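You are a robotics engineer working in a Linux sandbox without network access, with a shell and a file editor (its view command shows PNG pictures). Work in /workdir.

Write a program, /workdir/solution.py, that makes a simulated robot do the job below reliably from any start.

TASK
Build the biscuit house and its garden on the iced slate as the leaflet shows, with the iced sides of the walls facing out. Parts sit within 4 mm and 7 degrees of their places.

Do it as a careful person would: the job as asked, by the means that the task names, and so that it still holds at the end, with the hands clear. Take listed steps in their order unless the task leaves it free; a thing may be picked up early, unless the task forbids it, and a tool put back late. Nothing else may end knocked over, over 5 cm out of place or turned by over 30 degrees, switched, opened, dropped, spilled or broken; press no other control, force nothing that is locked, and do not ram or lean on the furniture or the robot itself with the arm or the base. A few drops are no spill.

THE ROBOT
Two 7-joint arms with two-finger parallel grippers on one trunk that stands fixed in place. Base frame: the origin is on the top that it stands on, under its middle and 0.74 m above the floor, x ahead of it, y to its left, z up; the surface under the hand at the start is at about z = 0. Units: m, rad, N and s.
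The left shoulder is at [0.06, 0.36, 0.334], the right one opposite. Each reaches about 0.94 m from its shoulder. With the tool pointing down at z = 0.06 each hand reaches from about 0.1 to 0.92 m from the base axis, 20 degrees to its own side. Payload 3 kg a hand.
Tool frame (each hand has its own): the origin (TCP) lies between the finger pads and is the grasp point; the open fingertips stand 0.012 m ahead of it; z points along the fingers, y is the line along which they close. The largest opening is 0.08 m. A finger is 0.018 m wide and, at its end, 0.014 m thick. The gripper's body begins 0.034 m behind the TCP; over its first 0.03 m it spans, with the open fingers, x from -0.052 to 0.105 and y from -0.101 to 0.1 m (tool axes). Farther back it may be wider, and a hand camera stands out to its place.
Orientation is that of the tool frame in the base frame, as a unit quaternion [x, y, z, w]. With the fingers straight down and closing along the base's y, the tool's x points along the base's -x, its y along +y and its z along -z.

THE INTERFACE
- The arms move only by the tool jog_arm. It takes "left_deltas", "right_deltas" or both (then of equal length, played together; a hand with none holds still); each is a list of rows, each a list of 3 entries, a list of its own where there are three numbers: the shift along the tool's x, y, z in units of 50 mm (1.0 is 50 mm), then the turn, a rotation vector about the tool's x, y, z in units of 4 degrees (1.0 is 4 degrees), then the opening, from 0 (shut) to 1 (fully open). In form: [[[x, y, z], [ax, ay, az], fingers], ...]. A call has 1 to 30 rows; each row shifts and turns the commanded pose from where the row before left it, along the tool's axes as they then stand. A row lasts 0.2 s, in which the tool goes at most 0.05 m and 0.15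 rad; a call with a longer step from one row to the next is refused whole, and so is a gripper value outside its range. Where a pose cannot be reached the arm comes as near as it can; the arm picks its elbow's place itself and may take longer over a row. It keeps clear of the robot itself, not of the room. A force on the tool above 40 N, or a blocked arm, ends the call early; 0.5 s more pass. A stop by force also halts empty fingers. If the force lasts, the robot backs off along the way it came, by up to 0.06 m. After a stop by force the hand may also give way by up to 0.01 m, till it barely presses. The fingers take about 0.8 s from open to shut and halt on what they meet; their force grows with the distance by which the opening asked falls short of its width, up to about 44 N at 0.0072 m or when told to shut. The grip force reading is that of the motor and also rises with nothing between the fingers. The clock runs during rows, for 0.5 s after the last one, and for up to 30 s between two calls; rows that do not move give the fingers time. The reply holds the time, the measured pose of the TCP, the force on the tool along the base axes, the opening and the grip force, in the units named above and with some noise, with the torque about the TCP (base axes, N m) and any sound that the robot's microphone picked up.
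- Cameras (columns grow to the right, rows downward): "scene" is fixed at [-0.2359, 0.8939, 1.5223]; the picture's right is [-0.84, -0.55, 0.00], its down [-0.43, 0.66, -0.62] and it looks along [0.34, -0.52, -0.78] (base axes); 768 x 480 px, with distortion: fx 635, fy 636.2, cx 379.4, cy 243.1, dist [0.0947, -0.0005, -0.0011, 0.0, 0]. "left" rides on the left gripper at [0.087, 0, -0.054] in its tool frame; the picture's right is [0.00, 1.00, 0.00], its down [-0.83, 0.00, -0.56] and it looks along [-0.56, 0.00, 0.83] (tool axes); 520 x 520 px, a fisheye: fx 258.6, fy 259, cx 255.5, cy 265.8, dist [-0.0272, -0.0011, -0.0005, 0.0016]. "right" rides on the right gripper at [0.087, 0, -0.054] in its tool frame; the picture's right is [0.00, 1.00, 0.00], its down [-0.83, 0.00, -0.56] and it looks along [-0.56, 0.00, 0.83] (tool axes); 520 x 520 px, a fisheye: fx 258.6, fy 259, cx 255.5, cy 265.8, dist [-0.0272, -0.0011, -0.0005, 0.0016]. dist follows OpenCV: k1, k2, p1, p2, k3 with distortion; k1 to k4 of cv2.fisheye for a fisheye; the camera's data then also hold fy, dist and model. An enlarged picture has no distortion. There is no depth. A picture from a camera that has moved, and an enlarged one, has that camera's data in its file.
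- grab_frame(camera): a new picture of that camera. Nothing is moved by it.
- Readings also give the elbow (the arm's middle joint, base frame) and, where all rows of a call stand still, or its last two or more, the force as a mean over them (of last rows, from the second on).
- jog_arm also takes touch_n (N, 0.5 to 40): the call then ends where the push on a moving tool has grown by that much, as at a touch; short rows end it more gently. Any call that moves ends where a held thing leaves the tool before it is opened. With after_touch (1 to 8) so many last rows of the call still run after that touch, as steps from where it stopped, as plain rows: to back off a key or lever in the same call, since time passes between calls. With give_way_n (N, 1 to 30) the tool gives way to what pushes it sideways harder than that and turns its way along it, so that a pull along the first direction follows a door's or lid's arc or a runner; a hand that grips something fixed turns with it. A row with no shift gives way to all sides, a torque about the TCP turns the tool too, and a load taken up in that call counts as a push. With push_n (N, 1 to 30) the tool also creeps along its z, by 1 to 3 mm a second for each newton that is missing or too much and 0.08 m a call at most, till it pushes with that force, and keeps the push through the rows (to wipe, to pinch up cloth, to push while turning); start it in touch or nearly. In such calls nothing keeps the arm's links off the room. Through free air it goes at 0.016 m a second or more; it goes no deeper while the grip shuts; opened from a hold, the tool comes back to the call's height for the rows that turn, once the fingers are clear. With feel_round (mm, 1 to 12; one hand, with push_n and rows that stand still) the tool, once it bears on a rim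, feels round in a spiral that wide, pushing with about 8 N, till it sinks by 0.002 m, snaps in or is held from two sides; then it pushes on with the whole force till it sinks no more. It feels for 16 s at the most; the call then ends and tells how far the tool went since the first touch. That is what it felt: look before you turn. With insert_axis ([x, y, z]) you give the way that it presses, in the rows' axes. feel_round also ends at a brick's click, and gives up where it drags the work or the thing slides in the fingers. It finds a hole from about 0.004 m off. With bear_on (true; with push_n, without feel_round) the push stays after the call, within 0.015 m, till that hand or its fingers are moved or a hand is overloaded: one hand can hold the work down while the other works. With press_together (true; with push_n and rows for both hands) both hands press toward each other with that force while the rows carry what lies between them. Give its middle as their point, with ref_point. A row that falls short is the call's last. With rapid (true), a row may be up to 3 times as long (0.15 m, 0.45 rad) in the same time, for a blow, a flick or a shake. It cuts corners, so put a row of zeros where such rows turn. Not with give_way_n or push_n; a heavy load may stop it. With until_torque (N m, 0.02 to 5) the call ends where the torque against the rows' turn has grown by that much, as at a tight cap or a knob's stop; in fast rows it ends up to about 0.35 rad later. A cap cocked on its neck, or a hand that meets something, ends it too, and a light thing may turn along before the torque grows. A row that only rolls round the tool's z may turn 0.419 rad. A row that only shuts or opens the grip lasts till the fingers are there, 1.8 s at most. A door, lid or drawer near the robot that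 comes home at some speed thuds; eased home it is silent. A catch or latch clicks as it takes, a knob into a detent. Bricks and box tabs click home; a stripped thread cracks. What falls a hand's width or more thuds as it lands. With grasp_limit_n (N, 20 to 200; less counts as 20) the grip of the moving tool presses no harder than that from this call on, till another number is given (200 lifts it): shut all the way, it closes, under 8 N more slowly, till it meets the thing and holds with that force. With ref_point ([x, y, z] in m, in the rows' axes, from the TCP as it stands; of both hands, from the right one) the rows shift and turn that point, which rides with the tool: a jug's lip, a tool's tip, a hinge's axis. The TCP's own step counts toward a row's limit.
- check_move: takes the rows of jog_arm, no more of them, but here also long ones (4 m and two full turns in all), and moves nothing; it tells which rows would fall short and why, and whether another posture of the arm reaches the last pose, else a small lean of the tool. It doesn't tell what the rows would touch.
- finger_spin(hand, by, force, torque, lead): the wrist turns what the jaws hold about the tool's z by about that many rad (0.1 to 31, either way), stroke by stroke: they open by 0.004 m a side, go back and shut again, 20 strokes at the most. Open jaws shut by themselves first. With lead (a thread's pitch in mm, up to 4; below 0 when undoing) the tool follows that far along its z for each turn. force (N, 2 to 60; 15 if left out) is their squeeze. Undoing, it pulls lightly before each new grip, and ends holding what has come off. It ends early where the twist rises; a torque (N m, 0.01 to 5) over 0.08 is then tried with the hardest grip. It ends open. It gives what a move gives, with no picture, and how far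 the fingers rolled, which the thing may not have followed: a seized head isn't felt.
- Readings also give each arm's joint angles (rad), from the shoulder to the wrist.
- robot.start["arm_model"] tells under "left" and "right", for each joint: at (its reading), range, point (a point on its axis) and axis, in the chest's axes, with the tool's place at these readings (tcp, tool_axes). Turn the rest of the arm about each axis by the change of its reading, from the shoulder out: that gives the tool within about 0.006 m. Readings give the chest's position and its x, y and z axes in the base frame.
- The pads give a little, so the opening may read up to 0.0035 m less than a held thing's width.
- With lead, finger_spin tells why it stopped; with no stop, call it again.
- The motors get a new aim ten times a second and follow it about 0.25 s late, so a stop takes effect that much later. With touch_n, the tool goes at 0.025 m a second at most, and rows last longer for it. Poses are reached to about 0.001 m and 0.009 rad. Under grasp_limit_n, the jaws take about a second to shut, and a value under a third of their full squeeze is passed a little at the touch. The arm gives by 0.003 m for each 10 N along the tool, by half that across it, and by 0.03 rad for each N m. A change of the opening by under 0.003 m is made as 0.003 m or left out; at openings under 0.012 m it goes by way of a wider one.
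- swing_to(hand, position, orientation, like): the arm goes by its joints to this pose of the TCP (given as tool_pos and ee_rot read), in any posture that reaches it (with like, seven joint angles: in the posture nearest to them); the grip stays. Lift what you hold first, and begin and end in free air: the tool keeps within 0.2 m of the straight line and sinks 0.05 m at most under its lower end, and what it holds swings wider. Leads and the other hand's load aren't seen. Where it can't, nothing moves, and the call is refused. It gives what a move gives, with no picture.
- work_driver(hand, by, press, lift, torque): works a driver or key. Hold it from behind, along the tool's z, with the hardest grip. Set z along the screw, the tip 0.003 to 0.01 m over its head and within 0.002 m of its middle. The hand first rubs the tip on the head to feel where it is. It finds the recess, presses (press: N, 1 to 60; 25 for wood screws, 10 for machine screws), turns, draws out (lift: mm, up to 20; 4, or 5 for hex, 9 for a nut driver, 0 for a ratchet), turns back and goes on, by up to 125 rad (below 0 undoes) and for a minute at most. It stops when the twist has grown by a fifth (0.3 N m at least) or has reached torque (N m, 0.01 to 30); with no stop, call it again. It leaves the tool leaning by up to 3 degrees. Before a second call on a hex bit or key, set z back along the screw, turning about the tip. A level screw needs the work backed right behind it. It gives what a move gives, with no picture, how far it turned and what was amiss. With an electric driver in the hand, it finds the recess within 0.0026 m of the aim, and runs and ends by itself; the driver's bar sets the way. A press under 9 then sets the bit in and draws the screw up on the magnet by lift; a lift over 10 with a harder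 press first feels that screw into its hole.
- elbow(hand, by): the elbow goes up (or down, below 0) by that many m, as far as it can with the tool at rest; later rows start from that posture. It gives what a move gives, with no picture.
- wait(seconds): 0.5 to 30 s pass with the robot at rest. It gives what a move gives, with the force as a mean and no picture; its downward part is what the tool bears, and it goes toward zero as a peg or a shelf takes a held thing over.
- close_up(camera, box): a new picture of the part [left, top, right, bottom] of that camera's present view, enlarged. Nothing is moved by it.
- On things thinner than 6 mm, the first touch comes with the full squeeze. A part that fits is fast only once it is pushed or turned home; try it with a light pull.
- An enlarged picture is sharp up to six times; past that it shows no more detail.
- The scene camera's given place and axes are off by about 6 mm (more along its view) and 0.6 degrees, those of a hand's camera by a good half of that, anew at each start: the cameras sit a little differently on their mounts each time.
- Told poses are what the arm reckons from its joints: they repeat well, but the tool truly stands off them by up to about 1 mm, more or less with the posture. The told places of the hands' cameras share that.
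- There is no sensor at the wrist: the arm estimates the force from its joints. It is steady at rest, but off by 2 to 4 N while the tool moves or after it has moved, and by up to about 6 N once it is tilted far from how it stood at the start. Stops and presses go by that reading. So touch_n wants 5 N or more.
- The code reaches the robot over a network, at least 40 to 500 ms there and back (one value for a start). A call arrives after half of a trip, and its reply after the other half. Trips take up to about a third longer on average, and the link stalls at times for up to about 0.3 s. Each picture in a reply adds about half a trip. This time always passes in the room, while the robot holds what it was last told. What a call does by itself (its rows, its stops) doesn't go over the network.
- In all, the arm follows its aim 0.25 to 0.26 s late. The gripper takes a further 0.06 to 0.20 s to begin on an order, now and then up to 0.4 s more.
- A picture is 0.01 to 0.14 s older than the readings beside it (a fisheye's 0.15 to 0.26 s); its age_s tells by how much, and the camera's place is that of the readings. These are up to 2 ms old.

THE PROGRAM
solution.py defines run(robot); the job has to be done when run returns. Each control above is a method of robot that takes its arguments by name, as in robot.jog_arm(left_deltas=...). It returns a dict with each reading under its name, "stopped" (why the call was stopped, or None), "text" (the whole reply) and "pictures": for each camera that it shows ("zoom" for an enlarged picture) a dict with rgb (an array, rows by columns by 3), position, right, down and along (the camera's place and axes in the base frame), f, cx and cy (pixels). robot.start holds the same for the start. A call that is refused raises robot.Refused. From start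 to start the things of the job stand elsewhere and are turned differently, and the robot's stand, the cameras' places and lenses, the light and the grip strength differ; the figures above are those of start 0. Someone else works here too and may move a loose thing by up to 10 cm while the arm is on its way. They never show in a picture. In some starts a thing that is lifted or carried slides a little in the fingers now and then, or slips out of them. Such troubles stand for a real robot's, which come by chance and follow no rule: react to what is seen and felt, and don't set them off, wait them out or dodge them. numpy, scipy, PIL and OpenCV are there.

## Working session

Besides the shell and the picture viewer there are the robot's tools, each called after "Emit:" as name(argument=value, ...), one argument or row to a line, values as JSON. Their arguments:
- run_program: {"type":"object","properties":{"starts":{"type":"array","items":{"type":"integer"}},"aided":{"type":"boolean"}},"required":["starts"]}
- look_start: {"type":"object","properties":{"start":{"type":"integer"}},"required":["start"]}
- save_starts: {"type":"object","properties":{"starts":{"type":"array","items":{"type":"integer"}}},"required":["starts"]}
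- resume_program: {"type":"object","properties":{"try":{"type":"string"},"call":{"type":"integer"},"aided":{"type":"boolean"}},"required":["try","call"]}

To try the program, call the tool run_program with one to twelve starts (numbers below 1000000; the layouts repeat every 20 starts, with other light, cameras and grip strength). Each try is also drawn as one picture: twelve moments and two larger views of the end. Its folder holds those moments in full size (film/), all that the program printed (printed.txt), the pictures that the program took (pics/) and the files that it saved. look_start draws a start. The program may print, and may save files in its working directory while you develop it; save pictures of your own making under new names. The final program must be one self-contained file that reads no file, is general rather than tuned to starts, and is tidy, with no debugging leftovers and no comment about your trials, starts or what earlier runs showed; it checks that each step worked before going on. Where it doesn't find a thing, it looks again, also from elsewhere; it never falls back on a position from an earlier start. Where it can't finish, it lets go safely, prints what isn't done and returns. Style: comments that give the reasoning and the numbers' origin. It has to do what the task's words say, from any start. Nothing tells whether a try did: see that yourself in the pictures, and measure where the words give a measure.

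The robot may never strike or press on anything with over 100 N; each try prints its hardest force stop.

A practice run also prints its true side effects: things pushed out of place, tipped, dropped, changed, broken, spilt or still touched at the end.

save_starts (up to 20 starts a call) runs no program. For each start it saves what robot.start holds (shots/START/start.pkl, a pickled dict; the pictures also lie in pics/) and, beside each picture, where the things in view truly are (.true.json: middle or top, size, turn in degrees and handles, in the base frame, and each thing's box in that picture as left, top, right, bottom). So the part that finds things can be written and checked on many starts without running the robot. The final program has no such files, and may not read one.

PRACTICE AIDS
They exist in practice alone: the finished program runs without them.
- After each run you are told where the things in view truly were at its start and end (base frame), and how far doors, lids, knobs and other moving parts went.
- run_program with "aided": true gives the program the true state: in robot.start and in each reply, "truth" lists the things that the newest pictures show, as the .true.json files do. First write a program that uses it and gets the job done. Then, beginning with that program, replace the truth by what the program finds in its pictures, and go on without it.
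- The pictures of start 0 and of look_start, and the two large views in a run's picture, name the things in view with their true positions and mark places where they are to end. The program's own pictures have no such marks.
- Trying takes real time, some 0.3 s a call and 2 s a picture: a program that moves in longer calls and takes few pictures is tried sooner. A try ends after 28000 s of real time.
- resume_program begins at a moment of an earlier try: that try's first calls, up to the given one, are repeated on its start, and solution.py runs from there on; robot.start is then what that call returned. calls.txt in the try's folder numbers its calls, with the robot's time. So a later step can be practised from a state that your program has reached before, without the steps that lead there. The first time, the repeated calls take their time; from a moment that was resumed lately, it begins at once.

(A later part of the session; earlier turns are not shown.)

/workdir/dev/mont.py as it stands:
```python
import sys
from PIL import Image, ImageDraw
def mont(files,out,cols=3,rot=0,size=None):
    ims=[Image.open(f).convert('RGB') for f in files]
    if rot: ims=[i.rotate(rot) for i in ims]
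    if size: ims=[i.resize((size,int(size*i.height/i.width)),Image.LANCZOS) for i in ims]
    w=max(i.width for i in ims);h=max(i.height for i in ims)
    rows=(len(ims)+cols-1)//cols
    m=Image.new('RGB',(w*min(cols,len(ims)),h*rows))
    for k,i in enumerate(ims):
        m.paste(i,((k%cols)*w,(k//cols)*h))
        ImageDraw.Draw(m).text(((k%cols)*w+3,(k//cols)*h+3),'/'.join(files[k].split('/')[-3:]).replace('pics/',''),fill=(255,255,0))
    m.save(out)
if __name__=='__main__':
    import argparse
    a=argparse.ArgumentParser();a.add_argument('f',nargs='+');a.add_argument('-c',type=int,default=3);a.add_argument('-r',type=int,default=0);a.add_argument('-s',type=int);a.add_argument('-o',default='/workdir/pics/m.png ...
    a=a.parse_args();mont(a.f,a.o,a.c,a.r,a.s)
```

Emit:
run_program(
  starts=[0,11],
)

```text
start 0: the program ran to its end; ended at 63 s after 47 calls; force stops 0; side effects: none; picture: runs/009_start0/film.png
truly, at the start (base frame, m): iced slate middle [0.339, -0.046, 0.014], turned -84.0 degrees; door gable middle [0.395, 0.302, 0.054], turned -90.0 degrees; biscuit wall middle [0.395, 0.173, 0.036], turned -90.0 degrees; biscuit roof middle [0.42, -0.265, 0.031], turned -90.0 degrees; biscuit fence middle [0.325, 0.338, 0.026], turned -90.0 degrees; round window gable middle [0.46, 0.302, 0.054], turned -90.0 degrees; biscuit wall middle [0.46, 0.173, 0.036], turned -90.0 degrees; biscuit roof middle [0.42, -0.36, 0.031], turned -90.0 degrees; biscuit fence middle [0.325, 0.258, 0.026], turned -90.0 degrees; wafer roll middle [0.259, 0.295, 0.024], turned 0.0 degrees; sugar snowman middle [0.264, 0.192, 0.034], turned 148.0 degrees; chocolate stick middle [0.46, -0.445, 0.046], turned -90.0 degrees; large star biscuit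 middle [0.28, -0.26, 0.016], turned -90.0 degrees; medium star biscuit middle [0.28, -0.393, 0.016], turned -90.0 degrees; small star biscuit middle [0.28, -0.332, 0.016], turned -90.0 degrees; tiny star biscuit middle [0.211, -0.532, 0.006], turned -131.0 degrees
truly, at the end (base frame, m): iced slate middle [0.339, -0.046, 0.014], turned -84.0 degrees; door gable middle [0.395, 0.302, 0.054], turned -90.0 degrees; biscuit wall middle [0.395, 0.173, 0.036], turned -90.0 degrees; biscuit roof middle [0.42, -0.265, 0.031], turned -90.0 degrees; biscuit fence middle [0.325, 0.338, 0.026], turned -90.0 degrees; round window gable middle [0.46, 0.302, 0.054], turned -90.0 degrees; biscuit wall middle [0.46, 0.173, 0.036], turned -90.0 degrees; biscuit roof middle [0.42, -0.36, 0.031], turned -90.0 degrees; biscuit fence middle [0.325, 0.258, 0.026], turned -90.0 degrees; wafer roll middle [0.259, 0.295, 0.024], turned 0.0 degrees; sugar snowman middle [0.264, 0.192, 0.034], turned 148.0 degrees; chocolate stick middle [0.46, -0.445, 0.046], turned -90.0 degrees; large star biscuit middle [0.28, -0.26, 0.016], turned -90.0 degrees; medium star biscuit middle [0.28, -0.393, 0.016], turned -90.0 degrees; small star biscuit middle [0.28, -0.332, 0.016], turned -90.0 degrees; tiny star biscuit middle [0.211, -0.532, 0.006], turned -131.0 degrees

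start 11: the program ran to its end; ended at 60 s after 47 calls; force stops 0; side effects: none; picture: runs/009_start11/film.png
truly, at the start (base frame, m): iced slate middle [0.282, -0.049, 0.014], turned 145.0 degrees; door gable middle [0.395, 0.302, 0.054], turned -90.0 degrees; biscuit wall middle [0.395, 0.173, 0.036], turned -90.0 degrees; biscuit roof middle [0.42, -0.265, 0.031], turned -90.0 degrees; biscuit fence middle [0.325, 0.338, 0.026], turned -90.0 degrees; round window gable middle [0.46, 0.302, 0.054], turned -90.0 degrees; biscuit wall middle [0.46, 0.173, 0.036], turned -90.0 degrees; biscuit roof middle [0.42, -0.36, 0.031], turned -90.0 degrees; biscuit fence middle [0.325, 0.258, 0.026], turned -90.0 degrees; wafer roll middle [0.259, 0.295, 0.024], turned 0.0 degrees; chocolate stick middle [0.46, -0.445, 0.046], turned -90.0 degrees; large star biscuit middle [0.252, -0.259, 0.016], turned -5.0 degrees; medium star biscuit middle [0.266, -0.463, 0.016], turned -103.0 degrees; small star biscuit middle [0.28, -0.332, 0.016], turned -90.0 degrees; tiny star biscuit middle [0.272, -0.532, 0.006], turned -6.0 degrees; meringue tip middle [0.447, -0.517, 0.01], turned -149.0 degrees
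truly, at the end (base frame, m): iced slate middle [0.282, -0.049, 0.014], turned 145.0 degrees; door gable middle [0.395, 0.302, 0.054], turned -90.0 degrees; biscuit wall middle [0.395, 0.173, 0.036], turned -90.0 degrees; biscuit roof middle [0.42, -0.265, 0.031], turned -90.0 degrees; biscuit fence middle [0.325, 0.338, 0.026], turned -90.0 degrees; round window gable middle [0.46, 0.302, 0.054], turned -90.0 degrees; biscuit wall middle [0.46, 0.173, 0.036], turned -90.0 degrees; biscuit roof middle [0.42, -0.36, 0.031], turned -90.0 degrees; biscuit fence middle [0.325, 0.258, 0.026], turned -90.0 degrees; wafer roll middle [0.259, 0.295, 0.024], turned 0.0 degrees; sugar snowman middle [0.196, 0.194, 0.024], turned -134.0 degrees; chocolate stick middle [0.46, -0.445, 0.046], turned -90.0 degrees; large star biscuit middle [0.252, -0.259, 0.016], turned -5.0 degrees; medium star biscuit middle [0.266, -0.463, 0.016], turned -103.0 degrees; small star biscuit middle [0.28, -0.332, 0.016], turned -90.0 degrees; tiny star biscuit middle [0.272, -0.532, 0.006], turned -6.0 degrees
```

```bash
cd /workdir && cat runs/009_start11/log.txt; ls -la --time-style=full-iso runs/009_start*/{log.txt,solution.py}; python3 dev/mont.py $(ls runs/009_start11/pics/*.png | grep -v 000_ | grep -v zoom) -c 4 -s 390 -r 180
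```

```text
left mid True [0.328 0.    0.357] [ 0.597 -0.335  0.309  2.346  0.108  1.117  0.318] 0.03
left cal True [ 0.278 -0.053  0.281] [ 0.84  -0.182  0.243  2.41   0.052  0.909 -1.223] 0.04
left cal True [ 0.286 -0.053  0.281] [ 0.686 -0.175  0.377  2.396  0.08   0.913  0.312] 0.04
left cal True [ 0.286 -0.045  0.281] [ 0.38  -0.239  0.667  2.421  0.187  0.915  1.792] 0.03
left b0 True [0.328 0.245 0.235] [-0.215 -0.862  0.714  2.944  0.625  1.019  0.195] 0.08
left b1 True [0.361 0.251 0.28 ] [ 0.068 -0.7    0.291  2.831  0.22   1.002  1.744] 0.05
left b2 True [0.286 0.402 0.289] [ 0.665 -1.468 -0.768  2.962 -0.764  1.595 -2.513] 0.16
left b3 True [0.375 0.405 0.289] [-0.072 -0.696 -0.072  2.824 -0.052  1.016 -1.489] 0.04
right mid True [0.328 0.001 0.356] [ 0.552 -0.335  0.354  2.342  0.122  1.117  0.307] 0.02
right cal True [ 0.277 -0.044  0.281] [ 0.778 -0.45   0.192  2.665  0.101  0.92  -1.375] 0.03
right cal True [ 0.287 -0.044  0.28 ] [ 0.757 -0.428  0.19   2.648  0.098  0.918  0.175] 0.03
right cal True [ 0.287 -0.053  0.28 ] [ 0.679 -0.459  0.257  2.665  0.136  0.929  1.698] 0.03
right b0 True [ 0.326 -0.269  0.234] [-0.339 -0.955  0.777  2.965  0.705  1.086 -0.201] 0.06
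right b1 True [ 0.361 -0.251  0.28 ] [ 0.129 -0.689  0.223  2.834  0.173  0.991  1.773] 0.04
right b2 True [ 0.247 -0.4    0.347] [ 0.229 -1.422 -0.316  2.948 -0.321  1.571 -2.882] 0.11
right b3 True [ 0.374 -0.404  0.288] [-0.093 -0.693 -0.045  2.826 -0.037  1.014 -1.504] 0.06
-rw-r--r-- 1 agent agent  1469 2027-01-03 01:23:26.822121061 +0000 runs/009_start0/log.txt
-rw-r--r-- 1 agent agent 39820 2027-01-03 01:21:45.638203425 +0000 runs/009_start0/solution.py
-rw-r--r-- 1 agent agent  1470 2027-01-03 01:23:22.083426227 +0000 runs/009_start11/log.txt
-rw-r--r-- 1 agent agent 39820 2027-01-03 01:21:48.227571712 +0000 runs/009_start11/solution.py
```

View /workdir/pics/m.png

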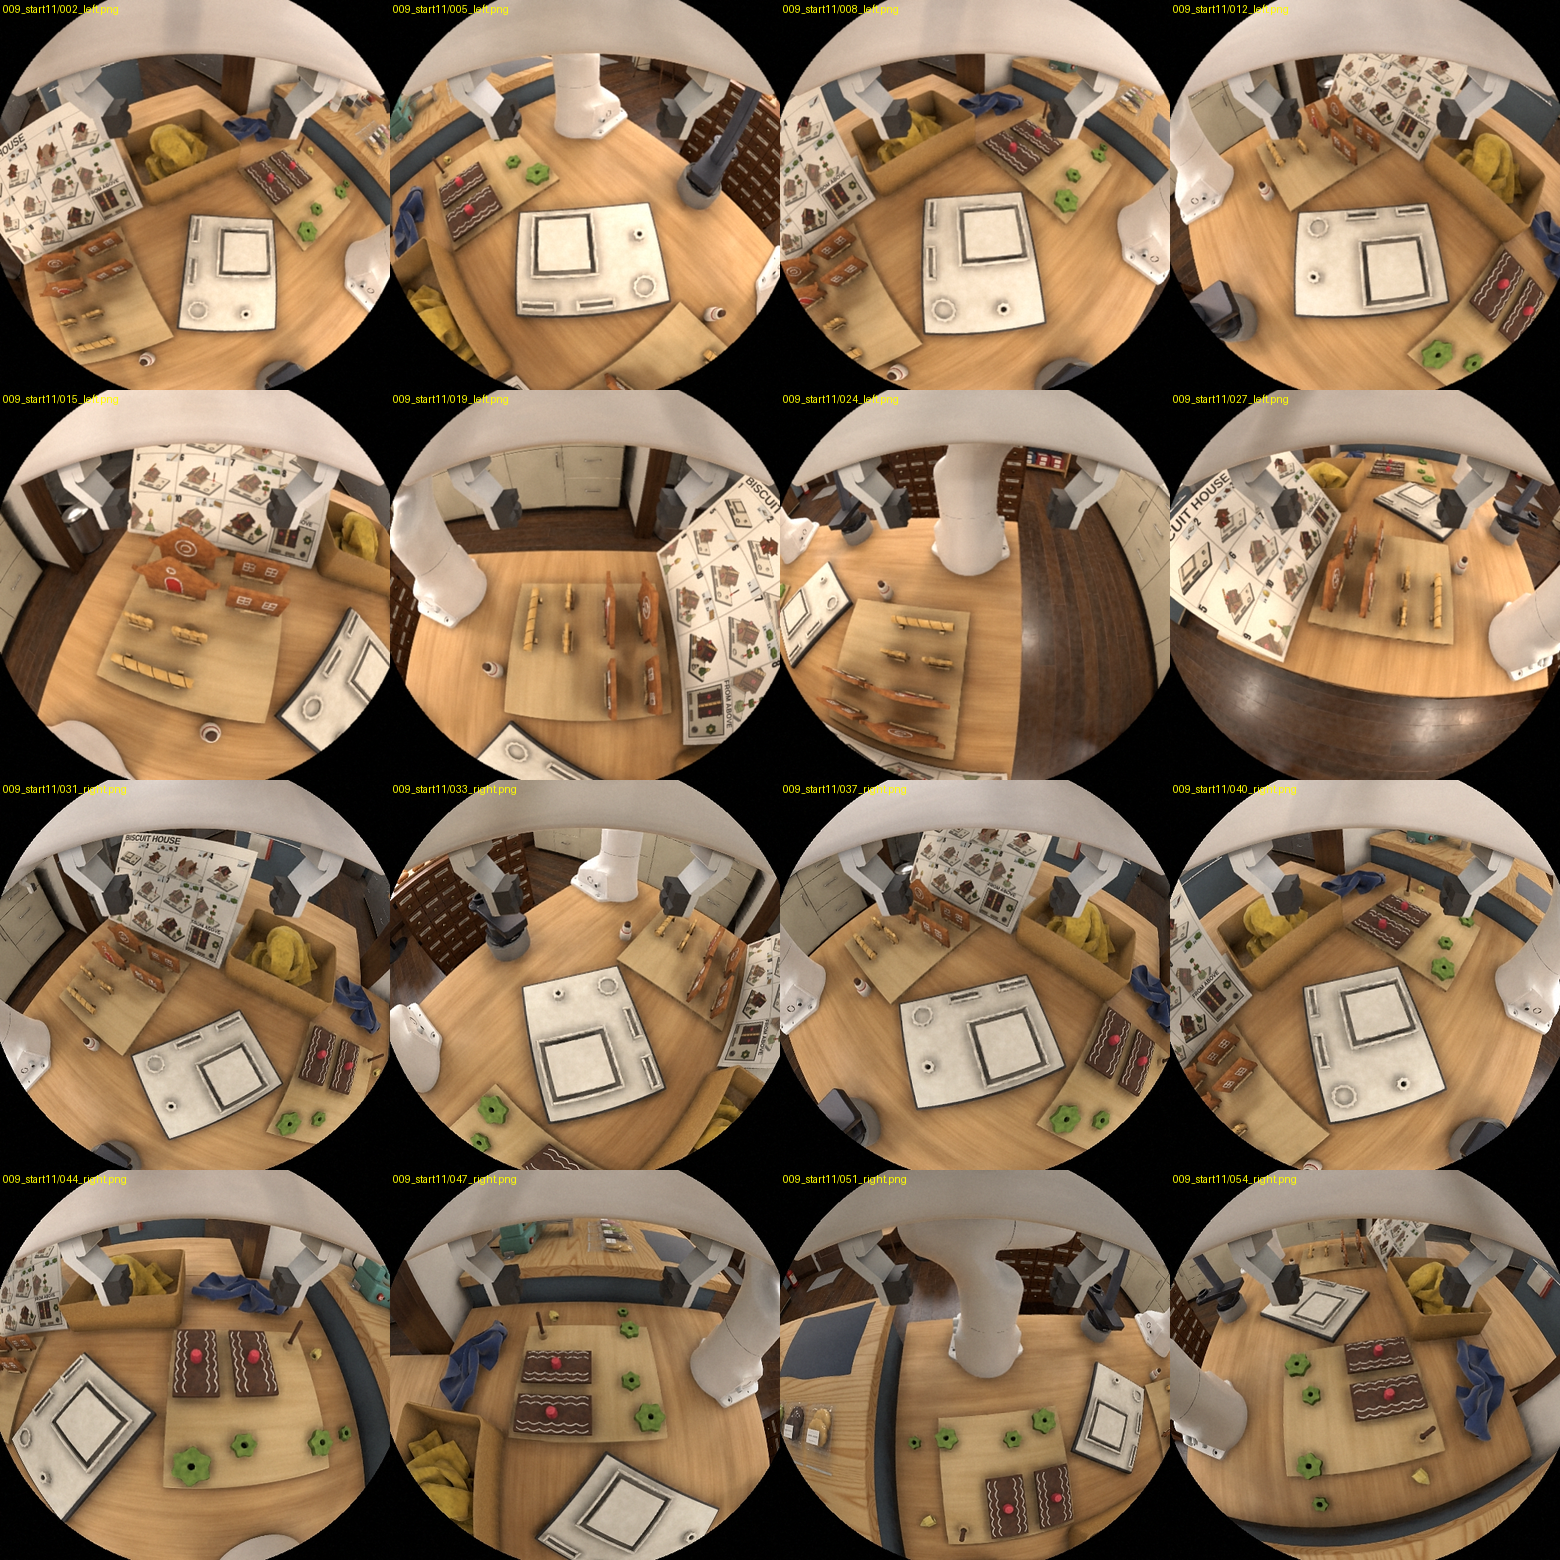

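Emit:
run_program(
  starts=[13,19,34,57,62,83],
)

```text
start 13: the program ran to its end; ended at 59 s after 47 calls; force stops 0; side effects: none; picture: runs/010_start13/film.png
truly, at the start (base frame, m): iced slate middle [0.292, 0.06, 0.014], turned 1.0 degrees; door gable middle [0.395, 0.402, 0.054], turned -90.0 degrees; biscuit wall middle [0.395, 0.273, 0.036], turned -90.0 degrees; biscuit roof middle [0.42, -0.165, 0.031], turned -90.0 degrees; biscuit fence middle [0.325, 0.438, 0.026], turned -90.0 degrees; round window gable middle [0.46, 0.402, 0.054], turned -90.0 degrees; biscuit wall middle [0.46, 0.273, 0.036], turned -90.0 degrees; biscuit roof middle [0.42, -0.26, 0.031], turned -90.0 degrees; biscuit fence middle [0.325, 0.358, 0.026], turned -90.0 degrees; wafer roll middle [0.259, 0.395, 0.024], turned 0.0 degrees; sugar snowman middle [0.307, 0.501, 0.024], turned 80.0 degrees; chocolate stick middle [0.46, -0.345, 0.046], turned -90.0 degrees; large star biscuit middle [0.265, -0.117, 0.015], turned -157.0 degrees; medium star biscuit middle [0.28, -0.293, 0.016], turned -90.0 degrees; small star biscuit middle [0.28, -0.232, 0.016], turned -90.0 degrees; meringue tip middle [0.316, -0.357, 0.027], turned -175.0 degrees
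truly, at the end (base frame, m): iced slate middle [0.292, 0.06, 0.014], turned 1.0 degrees; door gable middle [0.395, 0.402, 0.054], turned -90.0 degrees; biscuit wall middle [0.395, 0.273, 0.036], turned -90.0 degrees; biscuit roof middle [0.42, -0.165, 0.031], turned -90.0 degrees; biscuit fence middle [0.325, 0.438, 0.026], turned -90.0 degrees; round window gable middle [0.46, 0.402, 0.054], turned -90.0 degrees; biscuit wall middle [0.46, 0.273, 0.036], turned -90.0 degrees; biscuit roof middle [0.42, -0.26, 0.031], turned -90.0 degrees; biscuit fence middle [0.325, 0.358, 0.026], turned -90.0 degrees; wafer roll middle [0.259, 0.395, 0.024], turned 0.0 degrees; sugar snowman middle [0.307, 0.501, 0.024], turned 80.0 degrees; chocolate stick middle [0.46, -0.345, 0.046], turned -90.0 degrees; large star biscuit middle [0.265, -0.117, 0.015], turned -157.0 degrees; medium star biscuit middle [0.28, -0.293, 0.016], turned -90.0 degrees; small star biscuit middle [0.28, -0.232, 0.016], turned -90.0 degrees; tiny star biscuit middle [0.263, -0.424, 0.006], turned 55.0 degrees

start 19: the program ran to its end; ended at 70 s after 49 calls; force stops 0; side effects: none; picture: runs/010_start19/film.png
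truly, at the start (base frame, m): iced slate middle [0.336, 0.063, 0.014], turned 9.0 degrees; door gable middle [0.392, 0.386, 0.054], turned -91.0 degrees; biscuit wall middle [0.391, 0.257, 0.036], turned -91.0 degrees; biscuit roof middle [0.412, -0.153, 0.031], turned -93.0 degrees; biscuit fence middle [0.323, 0.423, 0.026], turned -91.0 degrees; round window gable middle [0.457, 0.385, 0.054], turned -91.0 degrees; biscuit wall middle [0.456, 0.256, 0.036], turned -91.0 degrees; biscuit roof middle [0.408, -0.248, 0.031], turned -93.0 degrees; biscuit fence middle [0.322, 0.343, 0.026], turned -91.0 degrees; wafer roll middle [0.256, 0.381, 0.024], turned -1.0 degrees; sugar snowman middle [0.316, 0.509, 0.024], turned 169.0 degrees; chocolate stick middle [0.444, -0.334, 0.046], turned -93.0 degrees; large star biscuit middle [0.454, -0.393, 0.011], turned -13.0 degrees; medium star biscuit middle [0.276, -0.427, 0.006], turned -47.0 degrees; small star biscuit middle [0.269, -0.213, 0.016], turned -93.0 degrees; tiny star biscuit middle [0.264, -0.331, 0.016], turned -93.0 degrees
truly, at the end (base frame, m): iced slate middle [0.336, 0.063, 0.014], turned 9.0 degrees; door gable middle [0.392, 0.386, 0.054], turned -91.0 degrees; biscuit wall middle [0.391, 0.257, 0.036], turned -91.0 degrees; biscuit roof middle [0.412, -0.153, 0.031], turned -93.0 degrees; biscuit fence middle [0.323, 0.423, 0.026], turned -91.0 degrees; round window gable middle [0.457, 0.385, 0.054], turned -91.0 degrees; biscuit wall middle [0.456, 0.256, 0.036], turned -91.0 degrees; biscuit roof middle [0.408, -0.248, 0.031], turned -93.0 degrees; biscuit fence middle [0.322, 0.343, 0.026], turned -91.0 degrees; wafer roll middle [0.256, 0.381, 0.024], turned -1.0 degrees; sugar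 snowman middle [0.316, 0.509, 0.024], turned 169.0 degrees; chocolate stick middle [0.444, -0.334, 0.046], turned -93.0 degrees; large star biscuit middle [0.454, -0.393, 0.011], turned -13.0 degrees; medium star biscuit middle [0.276, -0.427, 0.006], turned -47.0 degrees; small star biscuit middle [0.269, -0.213, 0.016], turned -93.0 degrees; tiny star biscuit middle [0.264, -0.331, 0.016], turned -93.0 degrees

start 34: the program ran to its end; ended at 68 s after 47 calls; force stops 0; side effects: none; picture: runs/010_start34/film.png
truly, at the start (base frame, m): iced slate middle [0.329, 0.071, 0.014], turned -11.0 degrees; door gable middle [0.395, 0.402, 0.054], turned -90.0 degrees; biscuit wall middle [0.395, 0.273, 0.036], turned -90.0 degrees; biscuit roof middle [0.42, -0.165, 0.031], turned -90.0 degrees; biscuit fence middle [0.325, 0.438, 0.026], turned -90.0 degrees; round window gable middle [0.46, 0.402, 0.054], turned -90.0 degrees; biscuit wall middle [0.46, 0.273, 0.036], turned -90.0 degrees; biscuit roof middle [0.42, -0.26, 0.031], turned -90.0 degrees; biscuit fence middle [0.325, 0.358, 0.026], turned -90.0 degrees; wafer roll middle [0.259, 0.395, 0.024], turned 0.0 degrees; sugar snowman middle [0.362, 0.504, 0.024], turned 6.0 degrees; chocolate stick middle [0.46, -0.345, 0.046], turned -90.0 degrees; large star biscuit middle [0.297, -0.154, 0.016], turned 85.0 degrees; small star biscuit middle [0.28, -0.232, 0.016], turned -90.0 degrees; tiny star biscuit middle [0.266, -0.323, 0.016], turned -25.0 degrees; meringue tip middle [0.424, -0.365, 0.027], turned 11.0 degrees
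truly, at the end (base frame, m): iced slate middle [0.329, 0.071, 0.014], turned -11.0 degrees; door gable middle [0.395, 0.402, 0.054], turned -90.0 degrees; biscuit wall middle [0.395, 0.273, 0.036], turned -90.0 degrees; biscuit roof middle [0.42, -0.165, 0.031], turned -90.0 degrees; biscuit fence middle [0.325, 0.438, 0.026], turned -90.0 degrees; round window gable middle [0.46, 0.402, 0.054], turned -90.0 degrees; biscuit wall middle [0.46, 0.273, 0.036], turned -90.0 degrees; biscuit roof middle [0.42, -0.26, 0.031], turned -90.0 degrees; biscuit fence middle [0.325, 0.358, 0.026], turned -90.0 degrees; wafer roll middle [0.259, 0.395, 0.024], turned 0.0 degrees; sugar snowman middle [0.362, 0.504, 0.024], turned 6.0 degrees; chocolate stick middle [0.46, -0.345, 0.046], turned -90.0 degrees; large star biscuit middle [0.297, -0.154, 0.016], turned 85.0 degrees; medium star biscuit middle [0.183, -0.427, 0.006], turned 145.0 degrees; small star biscuit middle [0.28, -0.232, 0.016], turned -90.0 degrees; tiny star biscuit middle [0.266, -0.323, 0.016], turned -25.0 degrees

start 57: the program ran to its end; ended at 59 s after 47 calls; force stops 0; side effects: none; picture: runs/010_start57/film.png
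truly, at the start (base frame, m): iced slate middle [0.281, -0.042, 0.014], turned -168.0 degrees; door gable middle [0.345, 0.302, 0.054], turned -90.0 degrees; biscuit wall middle [0.345, 0.173, 0.036], turned -90.0 degrees; biscuit roof middle [0.37, -0.265, 0.031], turned -90.0 degrees; biscuit fence middle [0.275, 0.338, 0.026], turned -90.0 degrees; round window gable middle [0.41, 0.302, 0.054], turned -90.0 degrees; biscuit wall middle [0.41, 0.173, 0.036], turned -90.0 degrees; biscuit roof middle [0.37, -0.36, 0.031], turned -90.0 degrees; biscuit fence middle [0.275, 0.258, 0.026], turned -90.0 degrees; wafer roll middle [0.209, 0.295, 0.024], turned 0.0 degrees; sugar snowman middle [0.153, 0.225, 0.024], turned 91.0 degrees; chocolate stick middle [0.41, -0.445, 0.046], turned -90.0 degrees; large star biscuit middle [0.233, -0.23, 0.016], turned -113.0 degrees; medium star biscuit middle [0.23, -0.393, 0.016], turned -90.0 degrees; small star biscuit middle [0.23, -0.332, 0.016], turned -90.0 degrees; tiny star biscuit middle [0.23, -0.45, 0.016], turned -90.0 degrees
truly, at the end (base frame, m): iced slate middle [0.281, -0.042, 0.014], turned -168.0 degrees; door gable middle [0.345, 0.302, 0.054], turned -90.0 degrees; biscuit wall middle [0.345, 0.173, 0.036], turned -90.0 degrees; biscuit roof middle [0.37, -0.265, 0.031], turned -90.0 degrees; biscuit fence middle [0.275, 0.338, 0.026], turned -90.0 degrees; round window gable middle [0.41, 0.302, 0.054], turned -90.0 degrees; biscuit wall middle [0.41, 0.173, 0.036], turned -90.0 degrees; biscuit roof middle [0.37, -0.36, 0.031], turned -90.0 degrees; biscuit fence middle [0.275, 0.258, 0.026], turned -90.0 degrees; wafer roll middle [0.209, 0.295, 0.024], turned 0.0 degrees; sugar snowman middle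 [0.153, 0.225, 0.024], turned 91.0 degrees; chocolate stick middle [0.41, -0.445, 0.046], turned -90.0 degrees; large star biscuit middle [0.233, -0.23, 0.016], turned -113.0 degrees; medium star biscuit middle [0.23, -0.393, 0.016], turned -90.0 degrees; small star biscuit middle [0.23, -0.332, 0.016], turned -90.0 degrees; tiny star biscuit middle [0.23, -0.45, 0.016], turned -90.0 degrees

start 62: the program ran to its end; ended at 75 s after 47 calls; force stops 0; side effects: none; picture: runs/010_start62/film.png
truly, at the start (base frame, m): iced slate middle [0.279, -0.038, 0.014], turned 95.0 degrees; door gable middle [0.395, 0.302, 0.054], turned -90.0 degrees; biscuit wall middle [0.395, 0.173, 0.036], turned -90.0 degrees; biscuit roof middle [0.42, -0.265, 0.031], turned -90.0 degrees; biscuit fence middle [0.325, 0.338, 0.026], turned -90.0 degrees; round window gable middle [0.46, 0.302, 0.054], turned -90.0 degrees; biscuit wall middle [0.46, 0.173, 0.036], turned -90.0 degrees; biscuit roof middle [0.42, -0.36, 0.031], turned -90.0 degrees; biscuit fence middle [0.325, 0.258, 0.026], turned -90.0 degrees; wafer roll middle [0.259, 0.295, 0.024], turned 0.0 degrees; sugar snowman middle [0.17, 0.259, 0.024], turned 124.0 degrees; chocolate stick middle [0.46, -0.445, 0.046], turned -90.0 degrees; large star biscuit middle [0.289, -0.237, 0.016], turned 88.0 degrees; medium star biscuit middle [0.28, -0.393, 0.016], turned -90.0 degrees; small star biscuit middle [0.28, -0.332, 0.016], turned -90.0 degrees; tiny star biscuit middle [0.256, -0.534, 0.006], turned -76.0 degrees
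truly, at the end (base frame, m): iced slate middle [0.279, -0.038, 0.014], turned 95.0 degrees; door gable middle [0.395, 0.302, 0.054], turned -90.0 degrees; biscuit wall middle [0.395, 0.173, 0.036], turned -90.0 degrees; biscuit roof middle [0.42, -0.265, 0.031], turned -90.0 degrees; biscuit fence middle [0.325, 0.338, 0.026], turned -90.0 degrees; round window gable middle [0.46, 0.302, 0.054], turned -90.0 degrees; biscuit wall middle [0.46, 0.173, 0.036], turned -90.0 degrees; biscuit roof middle [0.42, -0.36, 0.031], turned -90.0 degrees; biscuit fence middle [0.325, 0.258, 0.026], turned -90.0 degrees; wafer roll middle [0.259, 0.295, 0.024], turned 0.0 degrees; sugar snowman middle [0.17, 0.259, 0.024], turned 124.0 degrees; chocolate stick middle [0.46, -0.445, 0.046], turned -90.0 degrees; large star biscuit middle [0.289, -0.237, 0.016], turned 88.0 degrees; medium star biscuit middle [0.28, -0.393, 0.016], turned -90.0 degrees; small star biscuit middle [0.28, -0.332, 0.016], turned -90.0 degrees; tiny star biscuit middle [0.256, -0.534, 0.006], turned -76.0 degrees

start 83: the program ran to its end; ended at 63 s after 47 calls; force stops 0; side effects: none; picture: runs/010_start83/film.png
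truly, at the start (base frame, m): iced slate middle [0.344, 0.045, 0.014], turned -92.0 degrees; door gable middle [0.393, 0.395, 0.054], turned -92.0 degrees; biscuit wall middle [0.388, 0.267, 0.036], turned -92.0 degrees; biscuit roof middle [0.42, -0.165, 0.031], turned -90.0 degrees; biscuit fence middle [0.324, 0.434, 0.026], turned -92.0 degrees; round window gable middle [0.458, 0.393, 0.054], turned -92.0 degrees; biscuit wall middle [0.453, 0.264, 0.036], turned -92.0 degrees; biscuit roof middle [0.42, -0.26, 0.031], turned -90.0 degrees; biscuit fence middle [0.321, 0.354, 0.026], turned -92.0 degrees; wafer roll middle [0.256, 0.394, 0.024], turned -2.0 degrees; sugar snowman middle [0.35, 0.31, 0.034], turned -4.0 degrees; chocolate stick middle [0.46, -0.345, 0.046], turned -90.0 degrees; large star biscuit middle [0.281, -0.138, 0.016], turned -73.0 degrees; medium star biscuit middle [0.28, -0.293, 0.016], turned -90.0 degrees; small star biscuit middle [0.28, -0.232, 0.016], turned -90.0 degrees; tiny star biscuit middle [0.26, -0.351, 0.016], turned -147.0 degrees
truly, at the end (base frame, m): iced slate middle [0.344, 0.045, 0.014], turned -92.0 degrees; door gable middle [0.393, 0.395, 0.054], turned -92.0 degrees; biscuit wall middle [0.388, 0.267, 0.036], turned -92.0 degrees; biscuit roof middle [0.42, -0.165, 0.031], turned -90.0 degrees; biscuit fence middle [0.324, 0.434, 0.026], turned -92.0 degrees; round window gable middle [0.458, 0.393, 0.054], turned -92.0 degrees; biscuit wall middle [0.453, 0.264, 0.036], turned -92.0 degrees; biscuit roof middle [0.42, -0.26, 0.031], turned -90.0 degrees; biscuit fence middle [0.321, 0.354, 0.026], turned -92.0 degrees; wafer roll middle [0.256, 0.394, 0.024], turned -2.0 degrees; sugar snowman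 middle [0.35, 0.31, 0.034], turned -4.0 degrees; chocolate stick middle [0.46, -0.345, 0.046], turned -90.0 degrees; large star biscuit middle [0.281, -0.138, 0.016], turned -73.0 degrees; medium star biscuit middle [0.28, -0.293, 0.016], turned -90.0 degrees; small star biscuit middle [0.28, -0.232, 0.016], turned -90.0 degrees; tiny star biscuit middle [0.26, -0.351, 0.016], turned -147.0 degrees
```

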